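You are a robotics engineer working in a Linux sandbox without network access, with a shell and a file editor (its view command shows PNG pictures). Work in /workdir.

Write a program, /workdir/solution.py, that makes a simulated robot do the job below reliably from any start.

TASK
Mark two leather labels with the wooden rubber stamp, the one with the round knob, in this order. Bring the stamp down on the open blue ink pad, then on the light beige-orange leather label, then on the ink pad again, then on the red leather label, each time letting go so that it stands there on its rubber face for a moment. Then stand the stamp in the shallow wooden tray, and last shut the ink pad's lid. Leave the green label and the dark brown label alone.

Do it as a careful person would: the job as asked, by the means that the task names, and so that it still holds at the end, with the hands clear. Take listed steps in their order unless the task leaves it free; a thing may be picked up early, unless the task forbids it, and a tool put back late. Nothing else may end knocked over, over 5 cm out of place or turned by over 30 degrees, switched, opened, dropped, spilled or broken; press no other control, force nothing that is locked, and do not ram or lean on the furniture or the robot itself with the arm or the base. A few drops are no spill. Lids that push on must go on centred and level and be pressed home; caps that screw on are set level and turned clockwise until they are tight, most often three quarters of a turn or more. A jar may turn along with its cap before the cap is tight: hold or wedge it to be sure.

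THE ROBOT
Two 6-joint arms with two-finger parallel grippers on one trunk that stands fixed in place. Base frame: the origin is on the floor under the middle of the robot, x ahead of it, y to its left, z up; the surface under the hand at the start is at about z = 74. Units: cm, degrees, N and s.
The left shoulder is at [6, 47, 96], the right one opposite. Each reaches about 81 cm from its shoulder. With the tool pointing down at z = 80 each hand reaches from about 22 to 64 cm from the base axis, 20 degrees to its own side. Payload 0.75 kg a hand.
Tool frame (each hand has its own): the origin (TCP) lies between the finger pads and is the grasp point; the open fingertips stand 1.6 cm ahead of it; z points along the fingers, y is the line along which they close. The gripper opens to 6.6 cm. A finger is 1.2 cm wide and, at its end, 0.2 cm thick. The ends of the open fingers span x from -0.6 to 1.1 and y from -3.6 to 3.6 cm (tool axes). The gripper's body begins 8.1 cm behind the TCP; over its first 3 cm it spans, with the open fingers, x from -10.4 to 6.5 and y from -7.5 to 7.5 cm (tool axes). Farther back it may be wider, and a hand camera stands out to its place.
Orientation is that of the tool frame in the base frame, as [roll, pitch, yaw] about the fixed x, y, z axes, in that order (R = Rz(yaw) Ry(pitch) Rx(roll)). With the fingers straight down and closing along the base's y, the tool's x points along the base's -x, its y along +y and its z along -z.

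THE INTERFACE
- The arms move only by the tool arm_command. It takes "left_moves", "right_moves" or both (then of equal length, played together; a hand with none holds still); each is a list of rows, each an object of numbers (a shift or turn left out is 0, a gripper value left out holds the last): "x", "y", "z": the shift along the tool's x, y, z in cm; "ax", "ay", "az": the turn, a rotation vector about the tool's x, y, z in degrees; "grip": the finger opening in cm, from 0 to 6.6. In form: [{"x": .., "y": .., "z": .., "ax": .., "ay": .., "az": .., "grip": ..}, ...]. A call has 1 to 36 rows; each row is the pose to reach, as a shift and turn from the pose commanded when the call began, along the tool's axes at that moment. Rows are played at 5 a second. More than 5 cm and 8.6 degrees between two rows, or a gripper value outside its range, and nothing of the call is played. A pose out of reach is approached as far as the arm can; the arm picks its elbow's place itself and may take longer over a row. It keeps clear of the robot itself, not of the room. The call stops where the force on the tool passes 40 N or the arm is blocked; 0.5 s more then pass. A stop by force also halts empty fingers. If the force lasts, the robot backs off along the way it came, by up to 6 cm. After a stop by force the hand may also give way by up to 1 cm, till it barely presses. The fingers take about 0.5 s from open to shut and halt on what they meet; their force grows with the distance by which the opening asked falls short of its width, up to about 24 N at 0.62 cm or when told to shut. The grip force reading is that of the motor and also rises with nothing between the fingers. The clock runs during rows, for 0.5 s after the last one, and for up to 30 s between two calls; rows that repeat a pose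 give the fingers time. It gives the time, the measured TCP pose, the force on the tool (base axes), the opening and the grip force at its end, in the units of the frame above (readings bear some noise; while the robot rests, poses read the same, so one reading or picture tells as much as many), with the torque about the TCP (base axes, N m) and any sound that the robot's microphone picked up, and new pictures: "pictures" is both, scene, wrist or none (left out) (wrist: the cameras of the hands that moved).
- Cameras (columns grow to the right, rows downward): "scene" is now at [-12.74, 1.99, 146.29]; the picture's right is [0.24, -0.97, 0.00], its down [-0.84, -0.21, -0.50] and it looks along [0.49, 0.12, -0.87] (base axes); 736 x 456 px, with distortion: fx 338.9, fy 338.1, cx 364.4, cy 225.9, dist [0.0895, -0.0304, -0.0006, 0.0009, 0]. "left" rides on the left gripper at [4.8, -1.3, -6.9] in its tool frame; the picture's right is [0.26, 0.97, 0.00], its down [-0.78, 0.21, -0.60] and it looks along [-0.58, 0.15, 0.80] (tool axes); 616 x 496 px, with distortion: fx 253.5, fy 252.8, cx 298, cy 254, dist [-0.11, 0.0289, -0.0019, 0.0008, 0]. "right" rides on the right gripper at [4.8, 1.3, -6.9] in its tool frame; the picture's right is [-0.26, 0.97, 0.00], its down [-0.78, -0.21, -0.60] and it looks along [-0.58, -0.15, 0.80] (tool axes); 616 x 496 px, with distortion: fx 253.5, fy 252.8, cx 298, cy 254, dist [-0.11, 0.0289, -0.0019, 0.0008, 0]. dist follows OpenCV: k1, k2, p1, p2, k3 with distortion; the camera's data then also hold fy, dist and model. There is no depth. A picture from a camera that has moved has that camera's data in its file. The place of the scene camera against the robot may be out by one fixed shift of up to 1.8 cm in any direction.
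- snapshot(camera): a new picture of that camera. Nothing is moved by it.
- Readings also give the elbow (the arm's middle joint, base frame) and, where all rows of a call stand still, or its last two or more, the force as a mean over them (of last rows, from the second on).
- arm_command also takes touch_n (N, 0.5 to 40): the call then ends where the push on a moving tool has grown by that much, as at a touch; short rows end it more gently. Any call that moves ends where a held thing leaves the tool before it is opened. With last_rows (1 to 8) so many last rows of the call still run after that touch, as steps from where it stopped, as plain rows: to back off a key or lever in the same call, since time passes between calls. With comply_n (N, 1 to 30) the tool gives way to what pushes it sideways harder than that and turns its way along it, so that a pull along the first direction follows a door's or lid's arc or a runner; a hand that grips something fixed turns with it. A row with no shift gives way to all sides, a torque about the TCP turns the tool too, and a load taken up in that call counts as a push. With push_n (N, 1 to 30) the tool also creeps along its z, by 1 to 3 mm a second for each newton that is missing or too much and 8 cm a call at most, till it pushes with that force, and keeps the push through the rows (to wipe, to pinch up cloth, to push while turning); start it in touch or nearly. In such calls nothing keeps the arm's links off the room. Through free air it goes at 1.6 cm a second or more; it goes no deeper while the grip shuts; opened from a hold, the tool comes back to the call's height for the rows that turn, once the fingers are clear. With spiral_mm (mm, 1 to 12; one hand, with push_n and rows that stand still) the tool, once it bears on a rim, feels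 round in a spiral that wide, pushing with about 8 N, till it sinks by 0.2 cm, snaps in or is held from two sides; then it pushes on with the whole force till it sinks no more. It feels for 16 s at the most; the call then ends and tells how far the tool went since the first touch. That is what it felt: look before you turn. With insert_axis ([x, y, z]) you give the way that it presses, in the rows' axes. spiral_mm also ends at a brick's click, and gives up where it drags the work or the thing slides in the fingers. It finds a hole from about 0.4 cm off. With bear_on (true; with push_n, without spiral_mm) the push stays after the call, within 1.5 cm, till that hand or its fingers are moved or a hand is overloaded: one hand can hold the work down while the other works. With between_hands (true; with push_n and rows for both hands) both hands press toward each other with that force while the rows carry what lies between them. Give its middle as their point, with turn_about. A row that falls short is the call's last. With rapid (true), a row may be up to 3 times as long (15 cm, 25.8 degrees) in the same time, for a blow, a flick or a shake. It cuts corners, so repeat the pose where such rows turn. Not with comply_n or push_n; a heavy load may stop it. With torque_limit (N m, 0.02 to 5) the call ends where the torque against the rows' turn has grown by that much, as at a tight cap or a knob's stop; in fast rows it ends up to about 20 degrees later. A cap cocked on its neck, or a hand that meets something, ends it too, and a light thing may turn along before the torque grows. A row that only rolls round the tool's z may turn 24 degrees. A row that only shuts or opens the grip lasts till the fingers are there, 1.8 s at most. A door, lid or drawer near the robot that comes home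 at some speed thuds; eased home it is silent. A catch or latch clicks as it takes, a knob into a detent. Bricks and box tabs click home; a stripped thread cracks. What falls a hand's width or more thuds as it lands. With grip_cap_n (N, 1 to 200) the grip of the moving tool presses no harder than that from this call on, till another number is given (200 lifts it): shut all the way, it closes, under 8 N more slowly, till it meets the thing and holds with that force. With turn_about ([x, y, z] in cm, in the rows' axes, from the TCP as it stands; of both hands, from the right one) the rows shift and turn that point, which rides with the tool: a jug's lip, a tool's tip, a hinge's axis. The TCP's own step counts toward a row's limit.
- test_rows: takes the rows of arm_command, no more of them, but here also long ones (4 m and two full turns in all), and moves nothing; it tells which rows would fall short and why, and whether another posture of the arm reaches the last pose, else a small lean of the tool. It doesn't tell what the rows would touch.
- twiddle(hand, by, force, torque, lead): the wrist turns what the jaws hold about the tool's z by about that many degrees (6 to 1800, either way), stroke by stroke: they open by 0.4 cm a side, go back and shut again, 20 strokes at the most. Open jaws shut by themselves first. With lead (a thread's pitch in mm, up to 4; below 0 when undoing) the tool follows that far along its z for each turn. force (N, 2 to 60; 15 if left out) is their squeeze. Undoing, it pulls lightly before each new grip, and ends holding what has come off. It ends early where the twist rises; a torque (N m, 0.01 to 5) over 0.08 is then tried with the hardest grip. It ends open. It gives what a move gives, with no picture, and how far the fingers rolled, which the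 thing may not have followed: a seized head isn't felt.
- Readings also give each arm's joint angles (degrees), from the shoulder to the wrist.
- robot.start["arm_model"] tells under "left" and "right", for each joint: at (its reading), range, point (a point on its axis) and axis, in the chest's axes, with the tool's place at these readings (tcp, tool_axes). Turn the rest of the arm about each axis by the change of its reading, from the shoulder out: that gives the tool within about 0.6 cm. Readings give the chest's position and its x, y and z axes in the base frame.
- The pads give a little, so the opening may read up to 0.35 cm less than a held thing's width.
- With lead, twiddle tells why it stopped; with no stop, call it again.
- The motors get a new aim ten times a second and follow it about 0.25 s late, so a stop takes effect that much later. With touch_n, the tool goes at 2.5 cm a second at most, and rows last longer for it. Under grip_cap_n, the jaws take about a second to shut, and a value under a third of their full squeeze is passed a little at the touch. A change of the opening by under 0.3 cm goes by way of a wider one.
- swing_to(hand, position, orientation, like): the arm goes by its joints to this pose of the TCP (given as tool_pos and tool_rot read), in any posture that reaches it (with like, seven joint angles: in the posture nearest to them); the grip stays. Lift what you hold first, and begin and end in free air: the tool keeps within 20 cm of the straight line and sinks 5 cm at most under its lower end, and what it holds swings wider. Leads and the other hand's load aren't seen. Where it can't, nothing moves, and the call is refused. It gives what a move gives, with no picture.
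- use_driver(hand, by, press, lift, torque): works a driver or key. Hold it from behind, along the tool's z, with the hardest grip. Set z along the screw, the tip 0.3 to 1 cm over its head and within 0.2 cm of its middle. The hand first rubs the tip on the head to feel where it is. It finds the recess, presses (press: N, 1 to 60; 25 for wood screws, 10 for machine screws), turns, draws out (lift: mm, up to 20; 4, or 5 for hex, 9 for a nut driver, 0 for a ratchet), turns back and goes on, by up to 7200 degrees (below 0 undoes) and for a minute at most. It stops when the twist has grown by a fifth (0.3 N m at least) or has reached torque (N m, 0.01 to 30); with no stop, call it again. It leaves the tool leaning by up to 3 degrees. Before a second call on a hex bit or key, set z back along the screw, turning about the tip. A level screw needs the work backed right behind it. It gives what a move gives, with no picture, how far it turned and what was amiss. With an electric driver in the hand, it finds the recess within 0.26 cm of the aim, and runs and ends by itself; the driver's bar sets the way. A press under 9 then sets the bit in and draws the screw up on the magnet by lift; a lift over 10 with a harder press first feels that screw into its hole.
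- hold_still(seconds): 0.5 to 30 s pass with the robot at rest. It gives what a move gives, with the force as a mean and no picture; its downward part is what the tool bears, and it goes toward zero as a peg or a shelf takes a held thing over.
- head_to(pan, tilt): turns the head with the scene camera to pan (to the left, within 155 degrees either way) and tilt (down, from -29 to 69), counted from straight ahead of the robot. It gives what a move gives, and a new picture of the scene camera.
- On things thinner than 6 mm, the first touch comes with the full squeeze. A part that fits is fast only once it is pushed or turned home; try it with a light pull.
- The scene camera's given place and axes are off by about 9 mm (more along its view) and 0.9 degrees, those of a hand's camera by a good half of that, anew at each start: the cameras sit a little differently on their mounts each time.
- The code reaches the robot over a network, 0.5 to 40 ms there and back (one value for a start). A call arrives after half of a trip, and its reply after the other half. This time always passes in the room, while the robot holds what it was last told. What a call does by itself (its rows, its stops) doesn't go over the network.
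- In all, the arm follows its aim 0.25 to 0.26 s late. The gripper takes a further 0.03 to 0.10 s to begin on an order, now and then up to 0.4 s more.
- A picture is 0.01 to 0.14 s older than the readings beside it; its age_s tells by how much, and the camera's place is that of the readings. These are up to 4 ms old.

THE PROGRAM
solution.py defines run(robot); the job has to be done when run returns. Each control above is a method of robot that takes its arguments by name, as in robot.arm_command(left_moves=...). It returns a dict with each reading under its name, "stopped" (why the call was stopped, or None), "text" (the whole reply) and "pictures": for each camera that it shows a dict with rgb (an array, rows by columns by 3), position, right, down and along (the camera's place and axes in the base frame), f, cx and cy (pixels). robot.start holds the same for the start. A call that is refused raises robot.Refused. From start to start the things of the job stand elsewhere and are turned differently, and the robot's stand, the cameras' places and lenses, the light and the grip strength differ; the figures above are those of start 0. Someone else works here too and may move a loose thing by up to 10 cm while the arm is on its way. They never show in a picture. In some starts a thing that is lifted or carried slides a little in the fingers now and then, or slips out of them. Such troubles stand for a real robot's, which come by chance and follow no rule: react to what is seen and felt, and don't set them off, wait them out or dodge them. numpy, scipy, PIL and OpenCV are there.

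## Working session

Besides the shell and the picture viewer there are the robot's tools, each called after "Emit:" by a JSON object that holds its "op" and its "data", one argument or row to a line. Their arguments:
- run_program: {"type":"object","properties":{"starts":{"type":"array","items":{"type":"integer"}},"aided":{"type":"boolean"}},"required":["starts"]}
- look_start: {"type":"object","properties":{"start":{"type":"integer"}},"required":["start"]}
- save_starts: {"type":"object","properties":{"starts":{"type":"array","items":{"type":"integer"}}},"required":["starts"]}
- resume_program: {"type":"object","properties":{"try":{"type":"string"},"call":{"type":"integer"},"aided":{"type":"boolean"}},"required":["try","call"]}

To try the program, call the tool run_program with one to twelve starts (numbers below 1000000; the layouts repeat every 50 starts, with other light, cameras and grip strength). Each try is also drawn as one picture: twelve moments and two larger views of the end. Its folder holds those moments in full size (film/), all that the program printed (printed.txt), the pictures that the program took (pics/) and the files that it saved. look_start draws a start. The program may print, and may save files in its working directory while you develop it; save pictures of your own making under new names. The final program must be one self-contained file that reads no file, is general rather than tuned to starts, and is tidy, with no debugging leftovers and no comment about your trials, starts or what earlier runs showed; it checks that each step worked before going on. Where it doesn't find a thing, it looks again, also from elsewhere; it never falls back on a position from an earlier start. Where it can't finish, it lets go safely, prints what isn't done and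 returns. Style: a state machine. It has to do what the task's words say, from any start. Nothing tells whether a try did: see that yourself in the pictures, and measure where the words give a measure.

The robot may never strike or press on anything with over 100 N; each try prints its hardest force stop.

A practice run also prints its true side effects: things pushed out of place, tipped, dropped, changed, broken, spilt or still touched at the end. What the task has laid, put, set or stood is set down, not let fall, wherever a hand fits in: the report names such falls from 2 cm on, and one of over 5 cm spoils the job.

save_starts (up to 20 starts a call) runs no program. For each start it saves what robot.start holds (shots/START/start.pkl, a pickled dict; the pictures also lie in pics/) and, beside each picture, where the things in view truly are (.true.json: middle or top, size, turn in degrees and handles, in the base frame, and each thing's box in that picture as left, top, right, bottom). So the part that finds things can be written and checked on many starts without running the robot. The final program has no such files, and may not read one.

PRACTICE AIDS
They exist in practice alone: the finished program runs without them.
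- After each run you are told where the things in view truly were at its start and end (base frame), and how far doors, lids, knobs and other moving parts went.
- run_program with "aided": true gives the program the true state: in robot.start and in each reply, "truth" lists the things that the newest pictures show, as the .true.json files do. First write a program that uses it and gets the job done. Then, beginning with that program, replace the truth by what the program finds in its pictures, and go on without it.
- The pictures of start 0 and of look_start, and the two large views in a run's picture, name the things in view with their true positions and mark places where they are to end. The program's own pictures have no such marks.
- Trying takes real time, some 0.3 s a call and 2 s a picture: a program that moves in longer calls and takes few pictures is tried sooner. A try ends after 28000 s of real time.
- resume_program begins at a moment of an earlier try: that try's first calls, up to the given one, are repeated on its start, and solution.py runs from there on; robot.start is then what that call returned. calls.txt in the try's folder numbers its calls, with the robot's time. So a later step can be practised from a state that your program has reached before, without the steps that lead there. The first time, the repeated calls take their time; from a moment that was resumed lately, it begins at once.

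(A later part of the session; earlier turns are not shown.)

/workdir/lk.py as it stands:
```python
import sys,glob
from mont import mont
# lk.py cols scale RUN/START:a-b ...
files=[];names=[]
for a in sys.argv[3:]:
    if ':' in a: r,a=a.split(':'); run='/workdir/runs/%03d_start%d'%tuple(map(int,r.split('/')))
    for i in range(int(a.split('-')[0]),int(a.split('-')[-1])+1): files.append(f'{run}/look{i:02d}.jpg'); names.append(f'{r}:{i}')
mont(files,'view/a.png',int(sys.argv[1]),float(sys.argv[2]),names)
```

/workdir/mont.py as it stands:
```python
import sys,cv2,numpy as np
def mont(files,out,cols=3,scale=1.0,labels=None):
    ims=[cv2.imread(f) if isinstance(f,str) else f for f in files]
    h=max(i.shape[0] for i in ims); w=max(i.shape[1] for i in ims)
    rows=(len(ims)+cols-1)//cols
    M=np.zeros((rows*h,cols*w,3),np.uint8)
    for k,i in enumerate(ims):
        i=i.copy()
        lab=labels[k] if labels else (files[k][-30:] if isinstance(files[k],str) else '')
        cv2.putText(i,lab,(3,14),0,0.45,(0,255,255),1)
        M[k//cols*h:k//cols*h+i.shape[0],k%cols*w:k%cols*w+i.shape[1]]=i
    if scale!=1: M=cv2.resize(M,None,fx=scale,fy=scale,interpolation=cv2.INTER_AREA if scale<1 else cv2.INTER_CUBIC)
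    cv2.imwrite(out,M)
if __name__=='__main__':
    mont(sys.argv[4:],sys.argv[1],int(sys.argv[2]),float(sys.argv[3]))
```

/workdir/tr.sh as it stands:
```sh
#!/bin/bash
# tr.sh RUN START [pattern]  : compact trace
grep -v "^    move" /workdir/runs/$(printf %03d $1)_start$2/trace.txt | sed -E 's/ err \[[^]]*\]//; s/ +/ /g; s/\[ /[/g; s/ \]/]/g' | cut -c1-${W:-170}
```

Emit:
{"op": "run_program", "data": {
  "starts": [104,107,116,111,113,115,118,127],
  "aided": true
}}

```text
start 104: the program ran to its end; ended at 176 s after 125 calls; force stops 0; side effects: stamp tipped; stamp was dropped, not set down; rubber stamp was let fall 15 cm into its place; picture: runs/016_start104/film.png
truly, at the start (base frame, cm): rubber stamp middle [29.9, -17.0, 77.9], turned -20.0 degrees; ink pad middle [32.4, 0.5, 74.6], turned -77.0 degrees; leather label middle [43.0, 19.0, 74.2], turned -90.0 degrees; leather label middle [44.9, -14.8, 74.2], turned 75.0 degrees; label tray top [32.7, 19.0, 74.5], turned -42.0 degrees; ink pad lid middle [38.0, 1.7, 78.7], turned to 115.0 degrees (shut 0.0, open 115.0); label tray middle [32.7, 19.0, 74.7], turned -42.0 degrees; row counter clear key middle [50.6, 20.3, 76.0], slid to -0.0 (shut 0.0, open 0.2); row counter plus key middle [50.6, 23.3, 76.0], slid to -0.0 (shut 0.0, open 0.2); row counter middle [52.5, 22.0, 74.9], turned -90.0 degrees; leather label middle [42.0, 33.0, 74.2], turned -90.0 degrees; mobile phone middle [54.5, 9.5, 74.4], turned -73.0 degrees; leather label middle [26.0, 3.0, 74.2], turned -90.0 degrees; care card middle [51.5, -5.0, 74.0], turned -103.0 degrees; crochet hook middle [69.5, 22.0, 82.4], turned 136.0 degrees; crochet hook middle [70.0, 25.5, 82.5], turned 9.0 degrees
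truly, at the end (base frame, cm): rubber stamp middle [48.7, -4.3, 75.6], turned 50.0 degrees; ink pad middle [32.4, 0.5, 74.6], turned -77.0 degrees; leather label middle [43.0, 19.0, 74.2], turned -90.0 degrees; leather label middle [44.9, -14.8, 74.2], turned 75.0 degrees; label tray top [32.7, 19.0, 74.5], turned -42.0 degrees; ink pad lid middle [38.0, 1.7, 78.7], turned to 115.0 degrees (shut 0.0, open 115.0); leather label middle [42.0, 33.0, 74.2], turned -90.0 degrees; stitch chart middle [38.5, 63.2, 74.0], its own corners [[30.5, 70.5, 74.0], [30.6, 55.9, 74.0], [46.4, 56.0, 74.0], [46.3, 70.6, 74.0]], 100% lying open; pale yarn ball middle [59.0, 42.8, 78.0], turned -90.0 degrees; bead bowl middle [58.0, -39.0, 76.6], turned -90.0 degrees; yarn scale tare button middle [53.8, -61.4, 75.9], slid to -0.0 (shut 0.0, open 0.2); label tray middle [32.7, 19.0, 74.7], turned -42.0 degrees; crochet hook middle [39.5, 72.7, 75.4], turned -8.0 degrees; mottled yarn ball middle [61.4, 51.6, 78.3], turned -90.0 degrees; row counter plus key middle [50.6, 23.3, 76.0], slid to -0.0 (shut 0.0, open 0.2); yarn ball middle [39.5, 77.0, 78.8], turned -90.0 degrees
truly, parts that move: ink pad lid turns from 0 (shut) to 115 (open) degrees: 115 at the start, 115 to 115 on the way, 115 at the end; row counter clear key slides from 0 (shut) to 2 (open) mm: -0 at the start, -0 to -0 on the way, -0 at the end; row counter plus key slides from 0 (shut) to 2 (open) mm: -0 at the start, -0 to -0 on the way, -0 at the end; yarn scale tare button slides from 0 (shut) to 2 (open) mm: -0 at the start, -0 to -0 on the way, -0 at the end
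FAULT plan tip 1
The stamp stood on the pad.
FAULT drop from 13.8 at [43.98 12.99]
CARRY: the held thing left the tool
APPROACH: no hand can take the stamp to the pad
APPROACH: no hand can take the stamp to the pad
APPROACH: no hand can take the stamp to the pad
APPROACH: no hand can take the stamp to the pad
APPROACH: no hand can take the stamp to the pad
APPROACH: no hand can take the stamp to the pad
APPROACH: no hand can take the stamp to the pad
APPROACH: no hand can take the stamp to the pad
APPROACH: no hand can take the stamp to the pad
RECOVER: the left arm fell short
RECOVER: the left arm fell short
RECOVER: the left arm fell short
RECOVER: the left arm fell short
RECOVER: the left arm fell short
Not done: standing the stamp on the pad, standing the stamp on the beige label, standing the stamp on the pad, standing the stamp on the red label, standing the stamp in the tray, seeing the ink pad's lid shut
looks 29 calls 125 real 304

start 107: the program ran to its end; ended at 213 s after 182 calls; force stops 0; side effects: none; picture: runs/016_start107/film.png
truly, at the start (base frame, cm): rubber stamp middle [44.8, -9.8, 77.9], turned 170.0 degrees; ink pad middle [38.2, 14.9, 74.6], turned -99.0 degrees; leather label middle [43.0, 25.9, 74.2], turned -90.0 degrees; leather label middle [33.9, -5.8, 74.2], turned -157.0 degrees; label tray top [32.9, 28.6, 74.5], turned 8.0 degrees; ink pad lid middle [43.8, 14.1, 78.7], turned to 115.0 degrees (shut 0.0, open 115.0); leather label middle [26.0, 9.9, 74.2], turned -90.0 degrees; care card middle [51.5, 1.9, 74.0], turned -103.0 degrees; label tray middle [32.9, 28.6, 74.7], turned 8.0 degrees; row counter clear key middle [50.6, 27.2, 76.0], slid to -0.0 (shut 0.0, open 0.2); row counter plus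 key middle [50.6, 30.2, 76.0], slid to -0.0 (shut 0.0, open 0.2); leather label middle [42.0, 39.9, 74.2], turned -90.0 degrees; mobile phone middle [54.5, 16.4, 74.4], turned -73.0 degrees; row counter middle [52.5, 28.9, 74.9], turned -90.0 degrees; granny square middle [55.0, -23.0, 74.3], its own corners [[47.1, -20.0, 74.3], [52.0, -30.9, 74.3], [62.9, -26.0, 74.3], [58.0, -15.1, 74.3]], 100% lying open; pale yarn ball middle [54.0, 42.8, 78.0], turned -90.0 degrees
truly, at the end (base frame, cm): rubber stamp middle [33.1, 28.6, 78.4], turned -158.0 degrees; ink pad middle [38.2, 14.9, 74.6], turned -98.0 degrees; leather label middle [43.0, 25.9, 74.2], turned -90.0 degrees; leather label middle [33.9, -5.8, 74.2], turned -157.0 degrees; label tray top [32.9, 28.6, 74.5], turned 8.0 degrees; ink pad lid middle [38.0, 14.9, 75.5], turned to -0.0 degrees (shut 0.0, open 115.0); leather label middle [42.0, 39.9, 74.2], turned -90.0 degrees; pale yarn ball middle [54.0, 42.8, 78.0], turned -90.0 degrees; label tray middle [32.9, 28.6, 74.7], turned 8.0 degrees; stitch chart middle [33.4, 63.2, 74.0], its own corners [[25.5, 70.5, 74.0], [25.6, 55.9, 74.0], [41.4, 56.0, 74.0], [41.3, 70.6, 74.0]], 100% lying open; mottled yarn ball middle [56.3, 51.6, 78.3], turned -90.0 degrees; bead bowl middle [53.0, -39.0, 76.6], turned -90.0 degrees; yarn scale tare button middle [48.8, -61.4, 75.9], slid to -0.0 (shut 0.0, open 0.2); row counter plus key middle [50.6, 30.2, 76.0], slid to -0.0 (shut 0.0, open 0.2); row counter clear key middle [50.6, 27.2, 76.0], slid to -0.0 (shut 0.0, open 0.2); row counter middle [52.5, 28.9, 74.9], turned -90.0 degrees
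truly, parts that move: ink pad lid turns from 0 (shut) to 115 (open) degrees: 115 at the start, -0 to 115 on the way, -0 at the end; row counter clear key slides from 0 (shut) to 2 (open) mm: -0 at the start, -0 to -0 on the way, -0 at the end; row counter plus key slides from 0 (shut) to 2 (open) mm: -0 at the start, -0 to -0 on the way, -0 at the end; yarn scale tare button slides from 0 (shut) to 2 (open) mm: -0 at the start, -0 to -0 on the way, -0 at the end
FAULT plan tip 0
FAULT drop from 4.6 at [38.43  5.03]
CARRY: the held thing left the tool
The stamp stood on the pad.
The stamp stood on the beige label.
The stamp stood on the pad.
The stamp stood on the red label.
The stamp stood in the tray.
The ink pad's lid is shut.
The job is done.
looks 49 calls 182 real 412

start 116: the program ran to its end; ended at 125 s after 101 calls; force stops 0; side effects: stamp tipped; stamp was dropped, not set down; rubber stamp was let fall 19 cm into its place; picture: runs/016_start116/film.png
truly, at the start (base frame, cm): rubber stamp middle [40.9, 3.9, 77.9], turned -56.0 degrees; ink pad middle [37.8, 16.2, 74.6], turned -174.0 degrees; leather label middle [38.0, 23.0, 74.2], turned 136.0 degrees; leather label middle [43.1, -18.4, 74.2], turned -146.0 degrees; label tray top [30.3, 34.8, 74.5], turned 172.0 degrees; ink pad lid middle [38.4, 10.5, 78.7], turned to 115.0 degrees (shut 0.0, open 115.0); leather label middle [40.9, 38.0, 74.2], turned -90.0 degrees; label tray middle [30.3, 34.8, 74.7], turned 172.0 degrees; row counter plus key middle [49.5, 28.3, 76.0], slid to -0.0 (shut 0.0, open 0.2); leather label middle [24.9, 8.0, 74.2], turned -90.0 degrees; row counter clear key middle [49.5, 25.3, 76.0], slid to -0.0 (shut 0.0, open 0.2); row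 counter middle [51.4, 27.0, 74.9], turned -90.0 degrees; pale yarn ball middle [59.0, 47.8, 78.0], turned -90.0 degrees; care card middle [50.4, 0.0, 74.0], turned -103.0 degrees; crochet hook middle [68.9, 30.5, 82.5], turned 9.0 degrees; mottled yarn ball middle [61.4, 56.6, 78.3], turned -90.0 degrees
truly, at the end (base frame, cm): rubber stamp middle [50.2, -4.4, 75.6], turned 76.0 degrees; ink pad middle [37.8, 16.2, 74.6], turned -174.0 degrees; leather label middle [38.0, 23.0, 74.2], turned 136.0 degrees; leather label middle [43.1, -18.4, 74.2], turned -146.0 degrees; label tray top [30.3, 34.8, 74.5], turned 172.0 degrees; ink pad lid middle [38.4, 10.5, 78.7], turned to 115.0 degrees (shut 0.0, open 115.0); label tray middle [30.3, 34.8, 74.7], turned 172.0 degrees; leather label middle [40.9, 38.0, 74.2], turned -90.0 degrees; yarn scale tare button middle [53.8, -56.4, 75.9], slid to -0.0 (shut 0.0, open 0.2); row counter plus key middle [49.5, 28.3, 76.0], slid to -0.0 (shut 0.0, open 0.2); stitch chart middle [38.5, 68.2, 74.0], its own corners [[30.5, 75.5, 74.0], [30.6, 60.9, 74.0], [46.4, 61.0, 74.0], [46.3, 75.6, 74.0]], 100% lying open; pale yarn ball middle [59.0, 47.8, 78.0], turned -90.0 degrees; row counter clear key middle [49.5, 25.3, 76.0], slid to -0.0 (shut 0.0, open 0.2); row counter middle [51.4, 27.0, 74.9], turned -90.0 degrees; bead bowl middle [58.0, -34.0, 76.6], turned -90.0 degrees; mottled yarn ball middle [61.4, 56.6, 78.3], turned -90.0 degrees
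truly, parts that move: ink pad lid turns from 0 (shut) to 115 (open) degrees: 115 at the start, 115 to 115 on the way, 115 at the end; row counter plus key slides from 0 (shut) to 2 (open) mm: -0 at the start, -0 to -0 on the way, -0 at the end; row counter clear key slides from 0 (shut) to 2 (open) mm: -0 at the start, -0 to -0 on the way, -0 at the end; yarn scale tare button slides from 0 (shut) to 2 (open) mm: -0 at the start, -0 to -0 on the way, -0 at the end; phone stand cradle turns from 0 (shut) to -50 (open) degrees: 0 at the start, 0 to 0 on the way, 0 at the end
FAULT plan tip 0
FAULT drop from 17.8 at [40.13  0.57]
CARRY: the held thing left the tool
APPROACH: no hand can take the stamp to the pad
APPROACH: no hand can take the stamp to the pad
APPROACH: no hand can take the stamp to the pad
APPROACH: no hand can take the stamp to the pad
APPROACH: no hand can take the stamp to the pad
APPROACH: no hand can take the stamp to the pad
APPROACH: no hand can take the stamp to the pad
APPROACH: no hand can take the stamp to the pad
APPROACH: no hand can take the stamp to the pad
APPROACH: no hand can take the stamp to the pad
APPROACH: no hand can take the stamp to the pad
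APPROACH: no hand can take the stamp to the pad
APPROACH: no hand can take the stamp to the pad
APPROACH: no hand can take the stamp to the pad
Not done: standing the stamp on the pad, standing the stamp on the beige label, standing the stamp on the pad, standing the stamp on the red label, standing the stamp in the tray, seeing the ink pad's lid shut
looks 22 calls 101 real 204

start 111: the program ran to its end; ended at 156 s after 126 calls; force stops 3, the hardest at 40 N; side effects: stamp tipped; stamp was dropped, not set down; rubber stamp was let fall 8 cm into its place; picture: runs/016_start111/film.png
truly, at the start (base frame, cm): rubber stamp middle [26.4, -9.0, 77.9], turned 110.0 degrees; ink pad middle [32.5, 5.0, 74.6], turned -159.0 degrees; leather label middle [40.9, 30.0, 74.2], turned 71.0 degrees; leather label middle [38.8, -12.2, 74.2], turned -88.0 degrees; label tray top [27.8, 23.6, 74.5], turned 0.0 degrees; ink pad lid middle [34.6, -0.3, 78.7], turned to 115.0 degrees (shut 0.0, open 115.0); row counter clear key middle [47.9, 25.3, 76.0], slid to -0.0 (shut 0.0, open 0.2); row counter plus key middle [47.9, 28.3, 76.0], slid to -0.0 (shut 0.0, open 0.2); row counter middle [49.8, 27.0, 74.9], turned -90.0 degrees; mobile phone middle [51.8, 14.5, 74.4], turned -73.0 degrees; leather label middle [39.3, 38.0, 74.2], turned -90.0 degrees; crochet hook middle [66.8, 27.0, 82.4], turned 136.0 degrees; crochet hook middle [67.3, 30.5, 82.5], turned 9.0 degrees; label tray middle [27.8, 23.6, 74.7], turned 0.0 degrees; hook stand middle [67.3, 24.5, 76.7], turned -90.0 degrees; pale yarn ball middle [54.0, 47.8, 78.0], turned -90.0 degrees
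truly, at the end (base frame, cm): rubber stamp middle [28.3, 7.3, 76.6], turned -54.0 degrees; ink pad middle [32.5, 5.0, 74.6], turned -159.0 degrees; leather label middle [40.9, 30.0, 74.2], turned 71.0 degrees; leather label middle [38.8, -12.2, 74.2], turned -88.0 degrees; label tray top [27.8, 23.6, 74.5], turned 0.0 degrees; ink pad lid middle [34.6, -0.3, 78.7], turned to 115.0 degrees (shut 0.0, open 115.0); leather label middle [39.3, 38.0, 74.2], turned -90.0 degrees; pale yarn ball middle [54.0, 47.8, 78.0], turned -90.0 degrees; yarn scale tare button middle [48.8, -56.4, 75.9], slid to -0.0 (shut 0.0, open 0.2); row counter plus key middle [47.9, 28.3, 76.0], slid to -0.0 (shut 0.0, open 0.2); mottled yarn ball middle [56.3, 56.6, 78.3], turned -90.0 degrees; bead bowl middle [53.0, -34.0, 76.6], turned -90.0 degrees; label tray middle [27.8, 23.6, 74.7], turned 0.0 degrees; row counter clear key middle [47.9, 25.3, 76.0], slid to -0.0 (shut 0.0, open 0.2); stitch chart middle [33.4, 68.2, 74.0], its own corners [[25.5, 75.5, 74.0], [25.6, 60.9, 74.0], [41.4, 61.0, 74.0], [41.3, 75.6, 74.0]], 100% lying open; row counter middle [49.8, 27.0, 74.9], turned -90.0 degrees
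truly, parts that move: ink pad lid turns from 0 (shut) to 115 (open) degrees: 115 at the start, 115 to 115 on the way, 115 at the end; row counter clear key slides from 0 (shut) to 2 (open) mm: -0 at the start, -0 to -0 on the way, -0 at the end; row counter plus key slides from 0 (shut) to 2 (open) mm: -0 at the start, -0 to -0 on the way, -0 at the end; yarn scale tare button slides from 0 (shut) to 2 (open) mm: -0 at the start, -0 to -0 on the way, -0 at the end
FAULT plan tip 1
The stamp stood on the pad.
FAULT drop from 7.2 at [32.39 12.14]
CARRY: the held thing left the tool
APPROACH: no hand can take the stamp to the pad
APPROACH: no hand can take the stamp to the pad
RECOVER: the left arm was stopped: stopped in row 1 (left hand): the force on the tool passed its limit at 40 N (the readings are from after the stop); the commanded pose is now the measured one
APPROACH: no hand can take the stamp to the pad
APPROACH: no hand can take the stamp to the pad
APPROACH: no hand can take the stamp to the pad
APPROACH: no hand can take the stamp to the pad
RECOVER: the left arm was stopped: stopped in row 1 (left hand): the force on the tool passed its limit at 40 N (the readings are from after the stop); the commanded pose is now the measured one
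APPROACH: no hand can take the stamp to the pad
APPROACH: no hand can take the stamp to the pad
APPROACH: no hand can take the stamp to the pad
RECOVER: the left arm was stopped: stopped in row 1 (left hand): the force on the tool passed its limit at 40 N (the readings are from after the stop); the commanded pose is now the measured one
APPROACH: no hand can take the stamp to the pad
APPROACH: no hand can take the stamp to the pad
Not done: standing the stamp on the pad, standing the stamp on the beige label, standing the stamp on the pad, standing the stamp on the red label, standing the stamp in the tray, seeing the ink pad's lid shut
looks 27 calls 126 real 275

start 113: the program ran to its end; ended at 242 s after 188 calls; force stops 0; side effects: none; picture: runs/016_start113/film.png
truly, at the start (base frame, cm): rubber stamp middle [28.4, -5.9, 77.9], turned 19.0 degrees; ink pad middle [36.0, 6.3, 74.6], turned -5.0 degrees; leather label middle [45.3, 25.3, 74.2], turned 117.0 degrees; leather label middle [43.7, -9.2, 74.2], turned 113.0 degrees; label tray top [33.8, 23.5, 74.5], turned 2.0 degrees; ink pad lid middle [36.5, 12.0, 78.7], turned to 115.0 degrees (shut 0.0, open 115.0); label tray middle [33.8, 23.5, 74.7], turned 2.0 degrees; leather label middle [26.6, 3.0, 74.2], turned -90.0 degrees; leather label middle [42.6, 33.0, 74.2], turned -90.0 degrees; care card middle [52.1, -5.0, 74.0], turned -103.0 degrees; row counter plus key middle [51.2, 23.3, 76.0], slid to -0.0 (shut 0.0, open 0.2); row counter clear key middle [51.2, 20.3, 76.0], slid to -0.0 (shut 0.0, open 0.2); row counter middle [53.1, 22.0, 74.9], turned -90.0 degrees; mobile phone middle [55.1, 9.5, 74.4], turned -73.0 degrees; pale yarn ball middle [59.0, 42.8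, 78.0], turned -90.0 degrees; granny square middle [60.0, -23.0, 74.3], its own corners [[52.1, -20.0, 74.3], [57.0, -30.9, 74.3], [67.9, -26.1, 74.3], [63.0, -15.1, 74.3]], 100% lying open
truly, at the end (base frame, cm): rubber stamp middle [34.1, 23.4, 78.4], turned -33.0 degrees; ink pad middle [36.0, 6.3, 74.6], turned -5.0 degrees; leather label middle [45.4, 25.3, 74.2], turned 117.0 degrees; leather label middle [44.4, -11.0, 74.2], turned 118.0 degrees; label tray top [33.8, 23.5, 74.5], turned 2.0 degrees; ink pad lid middle [36.0, 6.1, 75.5], turned to -0.0 degrees (shut 0.0, open 115.0); leather label middle [42.6, 33.0, 74.2], turned -90.0 degrees; stitch chart middle [38.5, 63.2, 74.0], its own corners [[30.5, 70.5, 74.0], [30.6, 55.9, 74.0], [46.4, 56.0, 74.0], [46.3, 70.6, 74.0]], 100% lying open; label tray middle [33.8, 23.5, 74.7], turned 2.0 degrees; pale yarn ball middle [59.0, 42.8, 78.0], turned -90.0 degrees; bead bowl middle [58.0, -39.0, 76.6], turned -90.0 degrees; mottled yarn ball middle [61.4, 51.6, 78.3], turned -90.0 degrees; yarn scale tare button middle [53.8, -61.4, 75.9], slid to -0.0 (shut 0.0, open 0.2); crochet hook middle [39.5, 72.7, 75.4], turned -8.0 degrees; row counter plus key middle [51.2, 23.3, 76.0], slid to -0.0 (shut 0.0, open 0.2); yarn ball middle [39.5, 77.0, 78.8], turned -90.0 degrees
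truly, parts that move: ink pad lid turns from 0 (shut) to 115 (open) degrees: 115 at the start, -0 to 115 on the way, -0 at the end; row counter plus key slides from 0 (shut) to 2 (open) mm: -0 at the start, -0 to -0 on the way, -0 at the end; row counter clear key slides from 0 (shut) to 2 (open) mm: -0 at the start, -0 to -0 on the way, -0 at the end; yarn scale tare button slides from 0 (shut) to 2 (open) mm: -0 at the start, -0 to -0 on the way, -0 at the end
FAULT plan tip 3
The stamp stood on the pad.
The stamp stood on the beige label.
The stamp stood on the pad.
The stamp stood on the red label.
The stamp stood in the tray.
The ink pad's lid is shut.
The job is done.
looks 53 calls 188 real 446

start 115: the program ran to its end; ended at 314 s after 189 calls; force stops 0; side effects: stamp tipped; stamp was dropped, not set down; rubber stamp was let fall 11 cm into its place; picture: runs/016_start115/film.png
truly, at the start (base frame, cm): rubber stamp middle [34.5, -21.4, 77.9], turned -103.0 degrees; ink pad middle [39.5, 5.3, 74.6], turned -8.0 degrees; leather label middle [48.3, 23.3, 74.2], turned -161.0 degrees; leather label middle [42.3, -21.2, 74.2], turned -75.0 degrees; label tray top [33.0, 19.8, 74.5], turned 112.0 degrees; ink pad lid middle [40.3, 10.9, 78.7], turned to 115.0 degrees (shut 0.0, open 115.0); label tray middle [33.0, 19.8, 74.7], turned 112.0 degrees; leather label middle [31.0, 5.0, 74.2], turned -90.0 degrees; row counter clear key middle [55.6, 22.3, 76.0], slid to -0.0 (shut 0.0, open 0.2); row counter plus key middle [55.6, 25.3, 76.0], slid to -0.0 (shut 0.0, open 0.2); leather label middle [47.0, 35.0, 74.2], turned -90.0 degrees; row counter middle [57.5, 24.0, 74.9], turned -90.0 degrees; care card middle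 [56.5, -3.0, 74.0], turned -103.0 degrees; mobile phone middle [59.5, 11.5, 74.4], turned -73.0 degrees; pale yarn ball middle [59.0, 37.8, 78.0], turned -90.0 degrees; granny square middle [60.0, -28.0, 74.3], its own corners [[52.1, -25.0, 74.3], [57.0, -35.9, 74.3], [67.9, -31.0, 74.3], [63.0, -20.1, 74.3]], 100% lying open
truly, at the end (base frame, cm): rubber stamp middle [30.3, 5.2, 76.4], turned 171.0 degrees; ink pad middle [39.5, 5.3, 74.6], turned -8.0 degrees; leather label middle [48.4, 23.0, 74.2], turned -161.0 degrees; leather label middle [42.3, -21.2, 74.2], turned -75.0 degrees; label tray top [33.0, 19.8, 74.5], turned 112.0 degrees; ink pad lid middle [40.3, 11.0, 78.7], turned to 115.0 degrees (shut 0.0, open 115.0); stitch chart middle [38.4, 58.2, 74.0], its own corners [[30.5, 65.5, 74.0], [30.6, 50.9, 74.0], [46.4, 51.0, 74.0], [46.3, 65.6, 74.0]], 100% lying open; leather label middle [47.0, 35.0, 74.2], turned -90.0 degrees; crochet hook middle [39.5, 67.7, 75.4], turned -8.0 degrees; yarn ball middle [39.5, 72.0, 78.8], turned -90.0 degrees; bead bowl middle [58.0, -44.0, 76.6], turned -90.0 degrees; pale yarn ball middle [59.0, 37.8, 78.0], turned -90.0 degrees; mottled yarn ball middle [61.3, 46.6, 78.3], turned -90.0 degrees; stoneware plate middle [39.7, 72.1, 75.3], turned -90.0 degrees; label tray middle [33.0, 19.8, 74.7], turned 112.0 degrees; yarn scale tare button middle [53.8, -66.4, 75.9], slid to -0.0 (shut 0.0, open 0.2)
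truly, parts that move: ink pad lid turns from 0 (shut) to 115 (open) degrees: 115 at the start, 115 to 115 on the way, 115 at the end; row counter clear key slides from 0 (shut) to 2 (open) mm: -0 at the start, -0 to -0 on the way, -0 at the end; row counter plus key slides from 0 (shut) to 2 (open) mm: -0 at the start, -0 to -0 on the way, -0 at the end; yarn scale tare button slides from 0 (shut) to 2 (open) mm: -0 at the start, -0 to -0 on the way, -0 at the end
FAULT plan tip 2
The stamp stood on the pad.
The stamp stood on the beige label.
FAULT drop from 12.5 at [36.03  1.82]
CARRY: the held thing left the tool
APPROACH: no hand can take the stamp to the pad
APPROACH: no hand can take the stamp to the pad
APPROACH: no hand can take the stamp to the pad
APPROACH: no hand can take the stamp to the pad
APPROACH: no hand can take the stamp to the pad
APPROACH: no hand can take the stamp to the pad
APPROACH: no hand can take the stamp to the pad
APPROACH: no hand can take the stamp to the pad
APPROACH: no hand can take the stamp to the pad
APPROACH: no hand can take the stamp to the pad
APPROACH: no hand can take the stamp to the pad
APPROACH: no hand can take the stamp to the pad
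APPROACH: no hand can take the stamp to the pad
APPROACH: no hand can take the stamp to the pad
Not done: standing the stamp on the pad, standing the stamp on the red label, standing the stamp in the tray, seeing the ink pad's lid shut
looks 66 calls 189 real 602

start 118: the program ran to its end; ended at 274 s after 216 calls; force stops 0; side effects: none; picture: runs/016_start118/film.png
truly, at the start (base frame, cm): rubber stamp middle [44.9, -9.5, 77.9], turned 56.0 degrees; ink pad middle [38.7, 6.8, 74.6], turned 124.0 degrees; leather label middle [43.3, 26.7, 74.2], turned 110.0 degrees; leather label middle [36.6, -22.0, 74.2], turned -21.0 degrees; label tray top [34.8, 25.2, 74.5], turned -94.0 degrees; ink pad lid middle [34.0, 3.6, 78.7], turned to 115.0 degrees (shut 0.0, open 115.0); leather label middle [45.0, 33.0, 74.2], turned -90.0 degrees; row counter plus key middle [53.6, 23.3, 76.0], slid to -0.0 (shut 0.0, open 0.2); row counter clear key middle [53.6, 20.3, 76.0], slid to -0.0 (shut 0.0, open 0.2); row counter middle [55.5, 22.0, 74.9], turned -90.0 degrees; pale yarn ball middle [64.0, 42.8, 78.0], turned -90.0 degrees; label tray middle [34.8, 25.2, 74.7], turned -94.0 degrees; leather label middle [29.0, 3.0, 74.2], turned -90.0 degrees; crochet hook middle [73.0, 25.5, 82.5], turned 9.0 degrees; crochet hook middle [72.5, 22.0, 82.4], turned 136.0 degrees; care card middle [54.5, -5.0, 74.0], turned -103.0 degrees
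truly, at the end (base frame, cm): rubber stamp middle [36.0, 24.9, 78.4], turned -78.0 degrees; ink pad middle [38.7, 6.8, 74.6], turned 124.0 degrees; leather label middle [43.4, 27.4, 74.2], turned 111.0 degrees; leather label middle [36.6, -22.0, 74.2], turned -21.0 degrees; label tray top [34.8, 25.2, 74.5], turned -94.0 degrees; ink pad lid middle [38.9, 6.9, 75.5], turned to -0.0 degrees (shut 0.0, open 115.0); leather label middle [45.0, 33.0, 74.2], turned -90.0 degrees; stitch chart middle [43.4, 63.2, 74.0], its own corners [[35.5, 70.5, 74.0], [35.6, 55.9, 74.0], [51.4, 56.0, 74.0], [51.3, 70.6, 74.0]], 100% lying open; label tray middle [34.8, 25.2, 74.7], turned -94.0 degrees; pale yarn ball middle [64.0, 42.8, 78.0], turned -90.0 degrees; crochet hook middle [44.5, 72.7, 75.4], turned -8.0 degrees; row counter plus key middle [53.6, 23.3, 76.0], slid to -0.0 (shut 0.0, open 0.2); yarn scale tare button middle [58.8, -61.4, 75.9], slid to -0.0 (shut 0.0, open 0.2); bead bowl middle [63.0, -39.0, 76.6], turned -90.0 degrees; yarn ball middle [44.5, 77.0, 78.8], turned -90.0 degrees; mottled yarn ball middle [66.3, 51.6, 78.3], turned -90.0 degrees
truly, parts that move: ink pad lid turns from 0 (shut) to 115 (open) degrees: 115 at the start, -0 to 115 on the way, -0 at the end; row counter plus key slides from 0 (shut) to 2 (open) mm: -0 at the start, -0 to -0 on the way, -0 at the end; row counter clear key slides from 0 (shut) to 2 (open) mm: -0 at the start, -0 to -0 on the way, -0 at the end; yarn scale tare button slides from 0 (shut) to 2 (open) mm: -0 at the start, -0 to -0 on the way, -0 at the end
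FAULT plan tip 2
The stamp stood on the pad.
The stamp stood on the beige label.
FAULT drop from 6.4 at [42.42 20.98]
CARRY: the held thing left the tool
The stamp stood on the pad.
The stamp stood on the red label.
The stamp stood in the tray.
The ink pad's lid is shut.
The job is done.
looks 55 calls 216 real 507

start 127: the program ran to its end; ended at 260 s after 196 calls; force stops 0; side effects: stamp tipped; stamp was dropped, not set down; rubber stamp was let fall 8 cm into its place; picture: runs/016_start127/film.png
truly, at the start (base frame, cm): rubber stamp middle [31.6, -18.9, 77.9], turned 164.0 degrees; ink pad middle [45.7, 2.2, 74.6], turned 84.0 degrees; leather label middle [48.7, 22.5, 74.2], turned 137.0 degrees; leather label middle [62.1, -13.7, 74.2], turned 175.0 degrees; label tray top [35.0, 24.4, 74.5], turned -55.0 degrees; ink pad lid middle [40.0, 2.7, 78.7], turned to 115.0 degrees (shut 0.0, open 115.0); label tray middle [35.0, 24.4, 74.7], turned -55.0 degrees; leather label middle [31.0, 3.1, 74.2], turned -90.0 degrees; row counter clear key middle [55.6, 20.4, 76.0], slid to -0.0 (shut 0.0, open 0.2); row counter plus key middle [55.6, 23.4, 76.0], slid to -0.0 (shut 0.0, open 0.2); leather label middle [47.0, 33.1, 74.2], turned -90.0 degrees; row counter middle [57.5, 22.1, 74.9], turned -90.0 degrees; mobile phone middle [59.5, 9.6, 74.4], turned -73.0 degrees; pale yarn ball middle [59.0, 37.8, 78.0], turned -90.0 degrees; care card middle [56.5, -4.9, 74.0], turned -103.0 degrees; crochet hook middle [74.5, 22.1, 82.4], turned 136.0 degrees
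truly, at the end (base frame, cm): rubber stamp middle [59.8, -2.2, 76.3], turned -122.0 degrees; ink pad middle [45.7, 2.2, 74.6], turned 84.0 degrees; leather label middle [48.7, 22.5, 74.2], turned 137.0 degrees; leather label middle [62.1, -13.7, 74.2], turned 175.0 degrees; label tray top [35.0, 24.4, 74.5], turned -55.0 degrees; ink pad lid middle [40.1, 2.7, 78.7], turned to 115.0 degrees (shut 0.0, open 115.0); stitch chart middle [38.5, 58.2, 74.0], its own corners [[30.5, 65.5, 74.0], [30.6, 50.9, 74.0], [46.4, 51.0, 74.0], [46.3, 65.6, 74.0]], 100% lying open; leather label middle [47.0, 33.1, 74.2], turned -90.0 degrees; crochet hook middle [39.5, 67.7, 75.4], turned -8.0 degrees; label tray middle [35.0, 24.4, 74.7], turned -55.0 degrees; yarn ball middle [39.5, 72.0, 78.8], turned -90.0 degrees; bead bowl middle [58.0, -44.0, 76.6], turned -90.0 degrees; pale yarn ball middle [59.0, 37.8, 78.0], turned -90.0 degrees; mottled yarn ball middle [61.4, 46.6, 78.3], turned -90.0 degrees; stoneware plate middle [39.7, 72.1, 75.3], turned -90.0 degrees; yarn scale tare button middle [53.8, -66.4, 75.9], slid to -0.0 (shut 0.0, open 0.2)
truly, parts that move: ink pad lid turns from 0 (shut) to 115 (open) degrees: 115 at the start, 115 to 115 on the way, 115 at the end; row counter clear key slides from 0 (shut) to 2 (open) mm: -0 at the start, -0 to -0 on the way, -0 at the end; row counter plus key slides from 0 (shut) to 2 (open) mm: -0 at the start, -0 to -0 on the way, -0 at the end; yarn scale tare button slides from 0 (shut) to 2 (open) mm: -0 at the start, -0 to -0 on the way, -0 at the end
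FAULT plan tip 3
The stamp stood on the pad.
The stamp stood on the beige label.
The stamp stood on the pad.
FAULT drop from 7.7 at [54.66 -8.28]
CARRY: the held thing left the tool
APPROACH: no hand can take the stamp to the pad
APPROACH: no hand can take the stamp to the pad
APPROACH: no hand can take the stamp to the pad
APPROACH: no hand can take the stamp to the pad
APPROACH: no hand can take the stamp to the pad
APPROACH: no hand can take the stamp to the pad
APPROACH: no hand can take the stamp to the pad
APPROACH: no hand can take the stamp to the pad
APPROACH: no hand can take the stamp to the pad
APPROACH: no hand can take the stamp to the pad
RECOVER: the left arm fell short
APPROACH: no hand can take the stamp to the pad
RECOVER: the left arm fell short
RECOVER: the left arm fell short
Not done: standing the stamp on the pad, standing the stamp on the red label, standing the stamp in the tray, seeing the ink pad's lid shut
looks 48 calls 196 real 450
```

```bash
cd /workdir && export OMP_NUM_THREADS=1 && python sm.py 16
```

```text
104 | p 0.2/0.2 y1, p! 13.5 y-53  thuds 0  115 left hand out of reach, approached as far as the arm can: row   117 left hand out of reach, approached as far as the arm can: row   119 left hand out of reach, approached as far as the arm can: row   121 left hand out of reach, approached as far as the arm can: row   123 left hand out of reach, approached as far as the arm can: row 
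107 | p 0.3/0.3 y2, b 0.4/0.4 y0, p 0.1/0.2 y1, r 0.5/0.4 y0, t 0.3/0.2 y14  
111 | p 0.4/0.4 y5, p! 4.6 y-76  thuds 0  stopped 74 stopped in row 1 (left hand): the force on the tool pas  stopped 97 stopped in row 1 (left hand): the force on the tool pas  stopped 114 stopped in row 1 (left hand): the force on the tool pa
113 | p 0.4/0.4 y-0, b 0.1/0.1 y-0, p 0.2/0.2 y-0, r 0.0/0.1 y1, t 0.4/0.3 y-35   29:held unseen 33:red jump 2.1 34:held unseen 35:slide 2.7  102 right hand out of reach, approached as far as the arm can: row
115 | p 0.4/0.5 y0, b 0.3/0.1 y0   42:red jump 1.6 42:row jump 1.6 48:row jump 1.7
116 |    17:bei jump 1.8 17:pad jump 2.0 17:gre jump 3.3 18:bei jump 1.8 18:pad jump 2.1 18:gre jump 3.3
118 | p 0.9/0.8 y-5, b 0.4/0.4 y0, p 0.3/0.3 y0, r 0.3/0.2 y-0, t 1.6/1.2 y16 | HO  46:held unseen
127 | p 0.5/0.5 y0, b 0.2/0.1 y-0, p 0.7/0.6 y-0, p! 14.4 y-26  thuds 0  179 left hand out of reach, approached as far as the arm can: row   190 left hand out of reach, approached as far as the arm can: row   194 left hand out of reach, approached as far as the arm can: row 
```

```bash
cd /workdir && W=200 ./tr.sh 16 113 | sed -n '/APPROACH step 3/,/SURVEY step 4/p'; python lk.py 4 0.62 16/113:28-35
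```

```text
APPROACH step 3 c90 t108.9 left q [-53. 48. 60. 0. 72. -42.] w 5.0
 on pad True [0.13 -0.17 1.25] yaw -0 lean 0.2 | TRUE [0.1 -0.2] foot 75.3 yaw 0.0 tilt 0
 look 26 c94 right pa8/94 tr4/96 gr4/100 br9/99 be6/98 ro4/49 tr4/94 st10/100 gr4/100 ro4/49 knob [0.42 0.34 6.63] lean 0.2 z 75.28 | true [36.1, 6.1, 79.2] tilt 0 d [0.43 -0.28 -0.02]
GRASP step 3 c94 t120.1 right q [56. 53. 52. 11. 57. -33.] w 4.98
 look 27 c96 right pa7/98 st10/100 knob [0.11 -0.05 -0.03] lean 0.7 z 75.32 | true [36.1, 6.1, 79.2] tilt 0 d [0.43 -0.39 0.02]
 look 28 c100 right pa6/97 br5/79 ro3/45 st8/99 br6/84 ro3/49 knob [0.35 -0.02 -0.01] lean 0.8 z 77.90 | true [35.6, 5.9, 81.8] tilt 2 d [0.32 -0.5 -0.]
CARRY step 3 c100 t126.4 right q [57. 59. 48. 11. 57. -31.] w 2.75
 !! 102 right hand out of reach, approached as far as the arm can: row 9 (row 9: joint 2 at its end (1 is at the shoulder); short by 0.5 cm and 3.0 degrees)
 look 29 c104 right re5/97 st8/24 S:st6/96 re5/97 S:re5/97 | true [42.9, -6.2, 78.7] tilt 18 d [0.38 -0.57 -0.86]
 look 30 c105 right re5/97 re5/97 S:re5/97 | true [42.9, -6.2, 78.7] tilt 18 d [0.48 -0.57 -0.86]
 look 31 c106 scene pa10/100 tr10/95 re5/91 gr10/100 br10/100 be10/100 ro10/53 re5/91 S:re5/89 ro10/53 | true [42.9, -6.2, 78.7] tilt 18 d [0.48 -0.57 -0.96]
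 look 32 c108 right be3/100 ro4/63 S:re2/100 be3/100 ro4/62 | true [41.4, -7.1, 87.6] tilt 13 d [0.37 -0.63 -0.99]
 look 33 c110 scene pa10/100 tr10/95 re10/100 gr10/100 br10/99 be10/100 ro10/59 ro10/59 | true [33.1, -45.5, 96.3] tilt 10 d [-0.19 -0.64 -1.01]
CARRY step 3 c110 t142.8 right q [5. -1. 109. -3. 73. -45.] w 2.48
 look 34 c112 right re7/100 st8/29 S:st6/86 | true [47.2, -14.6, 79.2] tilt 19 d [0.26 -0.63 -0.93]
SET_DOWN step 3 c112 t147.2 right q [39. 47. 77. -7. 42. 17.] w 2.48
 look 35 c117 right st8/27 S:st6/95 re6/99 knob [0.11 -0.01 -0.81] lean 21.0 z 75.36 | true [44.5, -10.7, 79.0] tilt 21 d [0.43 -0.55 -0.04]
CARRY step 3 c118 t153.1 right q [45. 45. 78. -9. 43. 22.] w 2.48
 look 36 c120 right re7/100 st6/95 knob [0.14 -0.04 -0.89] lean 3.5 z 75.29 | true [46.9, -11.7, 79.3] tilt 3 d [0.39 -0.59 -0.02]
SET_DOWN step 3 c120 t155.1 right q [44. 64. 45. -11. 78. 10.] w 2.48
 look 37 c125 right re4/100 st6/95 re4/100 knob [0.18 0. -0.89] lean 1.1 z 75.55 | true [44.6, -10.9, 79.5] tilt 1 d [0.32 -0.56 -0.05]
 look 38 c133 right st6/97 knob [0.23 -0.03 -0.95] lean 0.2 z 74.26 | true [44.5, -11.0, 78.2] tilt 0 d [0.35 -0.59 -0.04]
 on red label True [0.01 0.01 0.26] yaw 1 lean 0.2 | TRUE [0.1 0.] foot 74.3 yaw 0.0 tilt 0
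LET_STAND step 3 c133 t165.1 right q [46. 60. 55. -11. 69. 14.] w 2.47
 look 39 c138 right st10/100 S:re0/0 knob [0.12 0.17 5.74] lean 0.2 z 74.20 | true [44.5, -11.0, 78.2] tilt 0 d [0.32 -0.6 -0.1]
 look 40 c139 scene pa10/100 tr10/95 re3/0 gr10/100 br10/99 be10/100 ro10/58 re3/0 S:re0/0 ro10/58 | true [44.5, -11.0, 78.2] tilt 0 d [0.32 -0.6 -0.1]
 on red label True [-0. 0.01 0.2] yaw 1 lean 0.2 | TRUE [0.1 0.] foot 74.3 yaw 0.0 tilt 0
SURVEY step 4 c139 t170.9 right q [47. 55. 50. -11. 78. 13.] w 4.99
```

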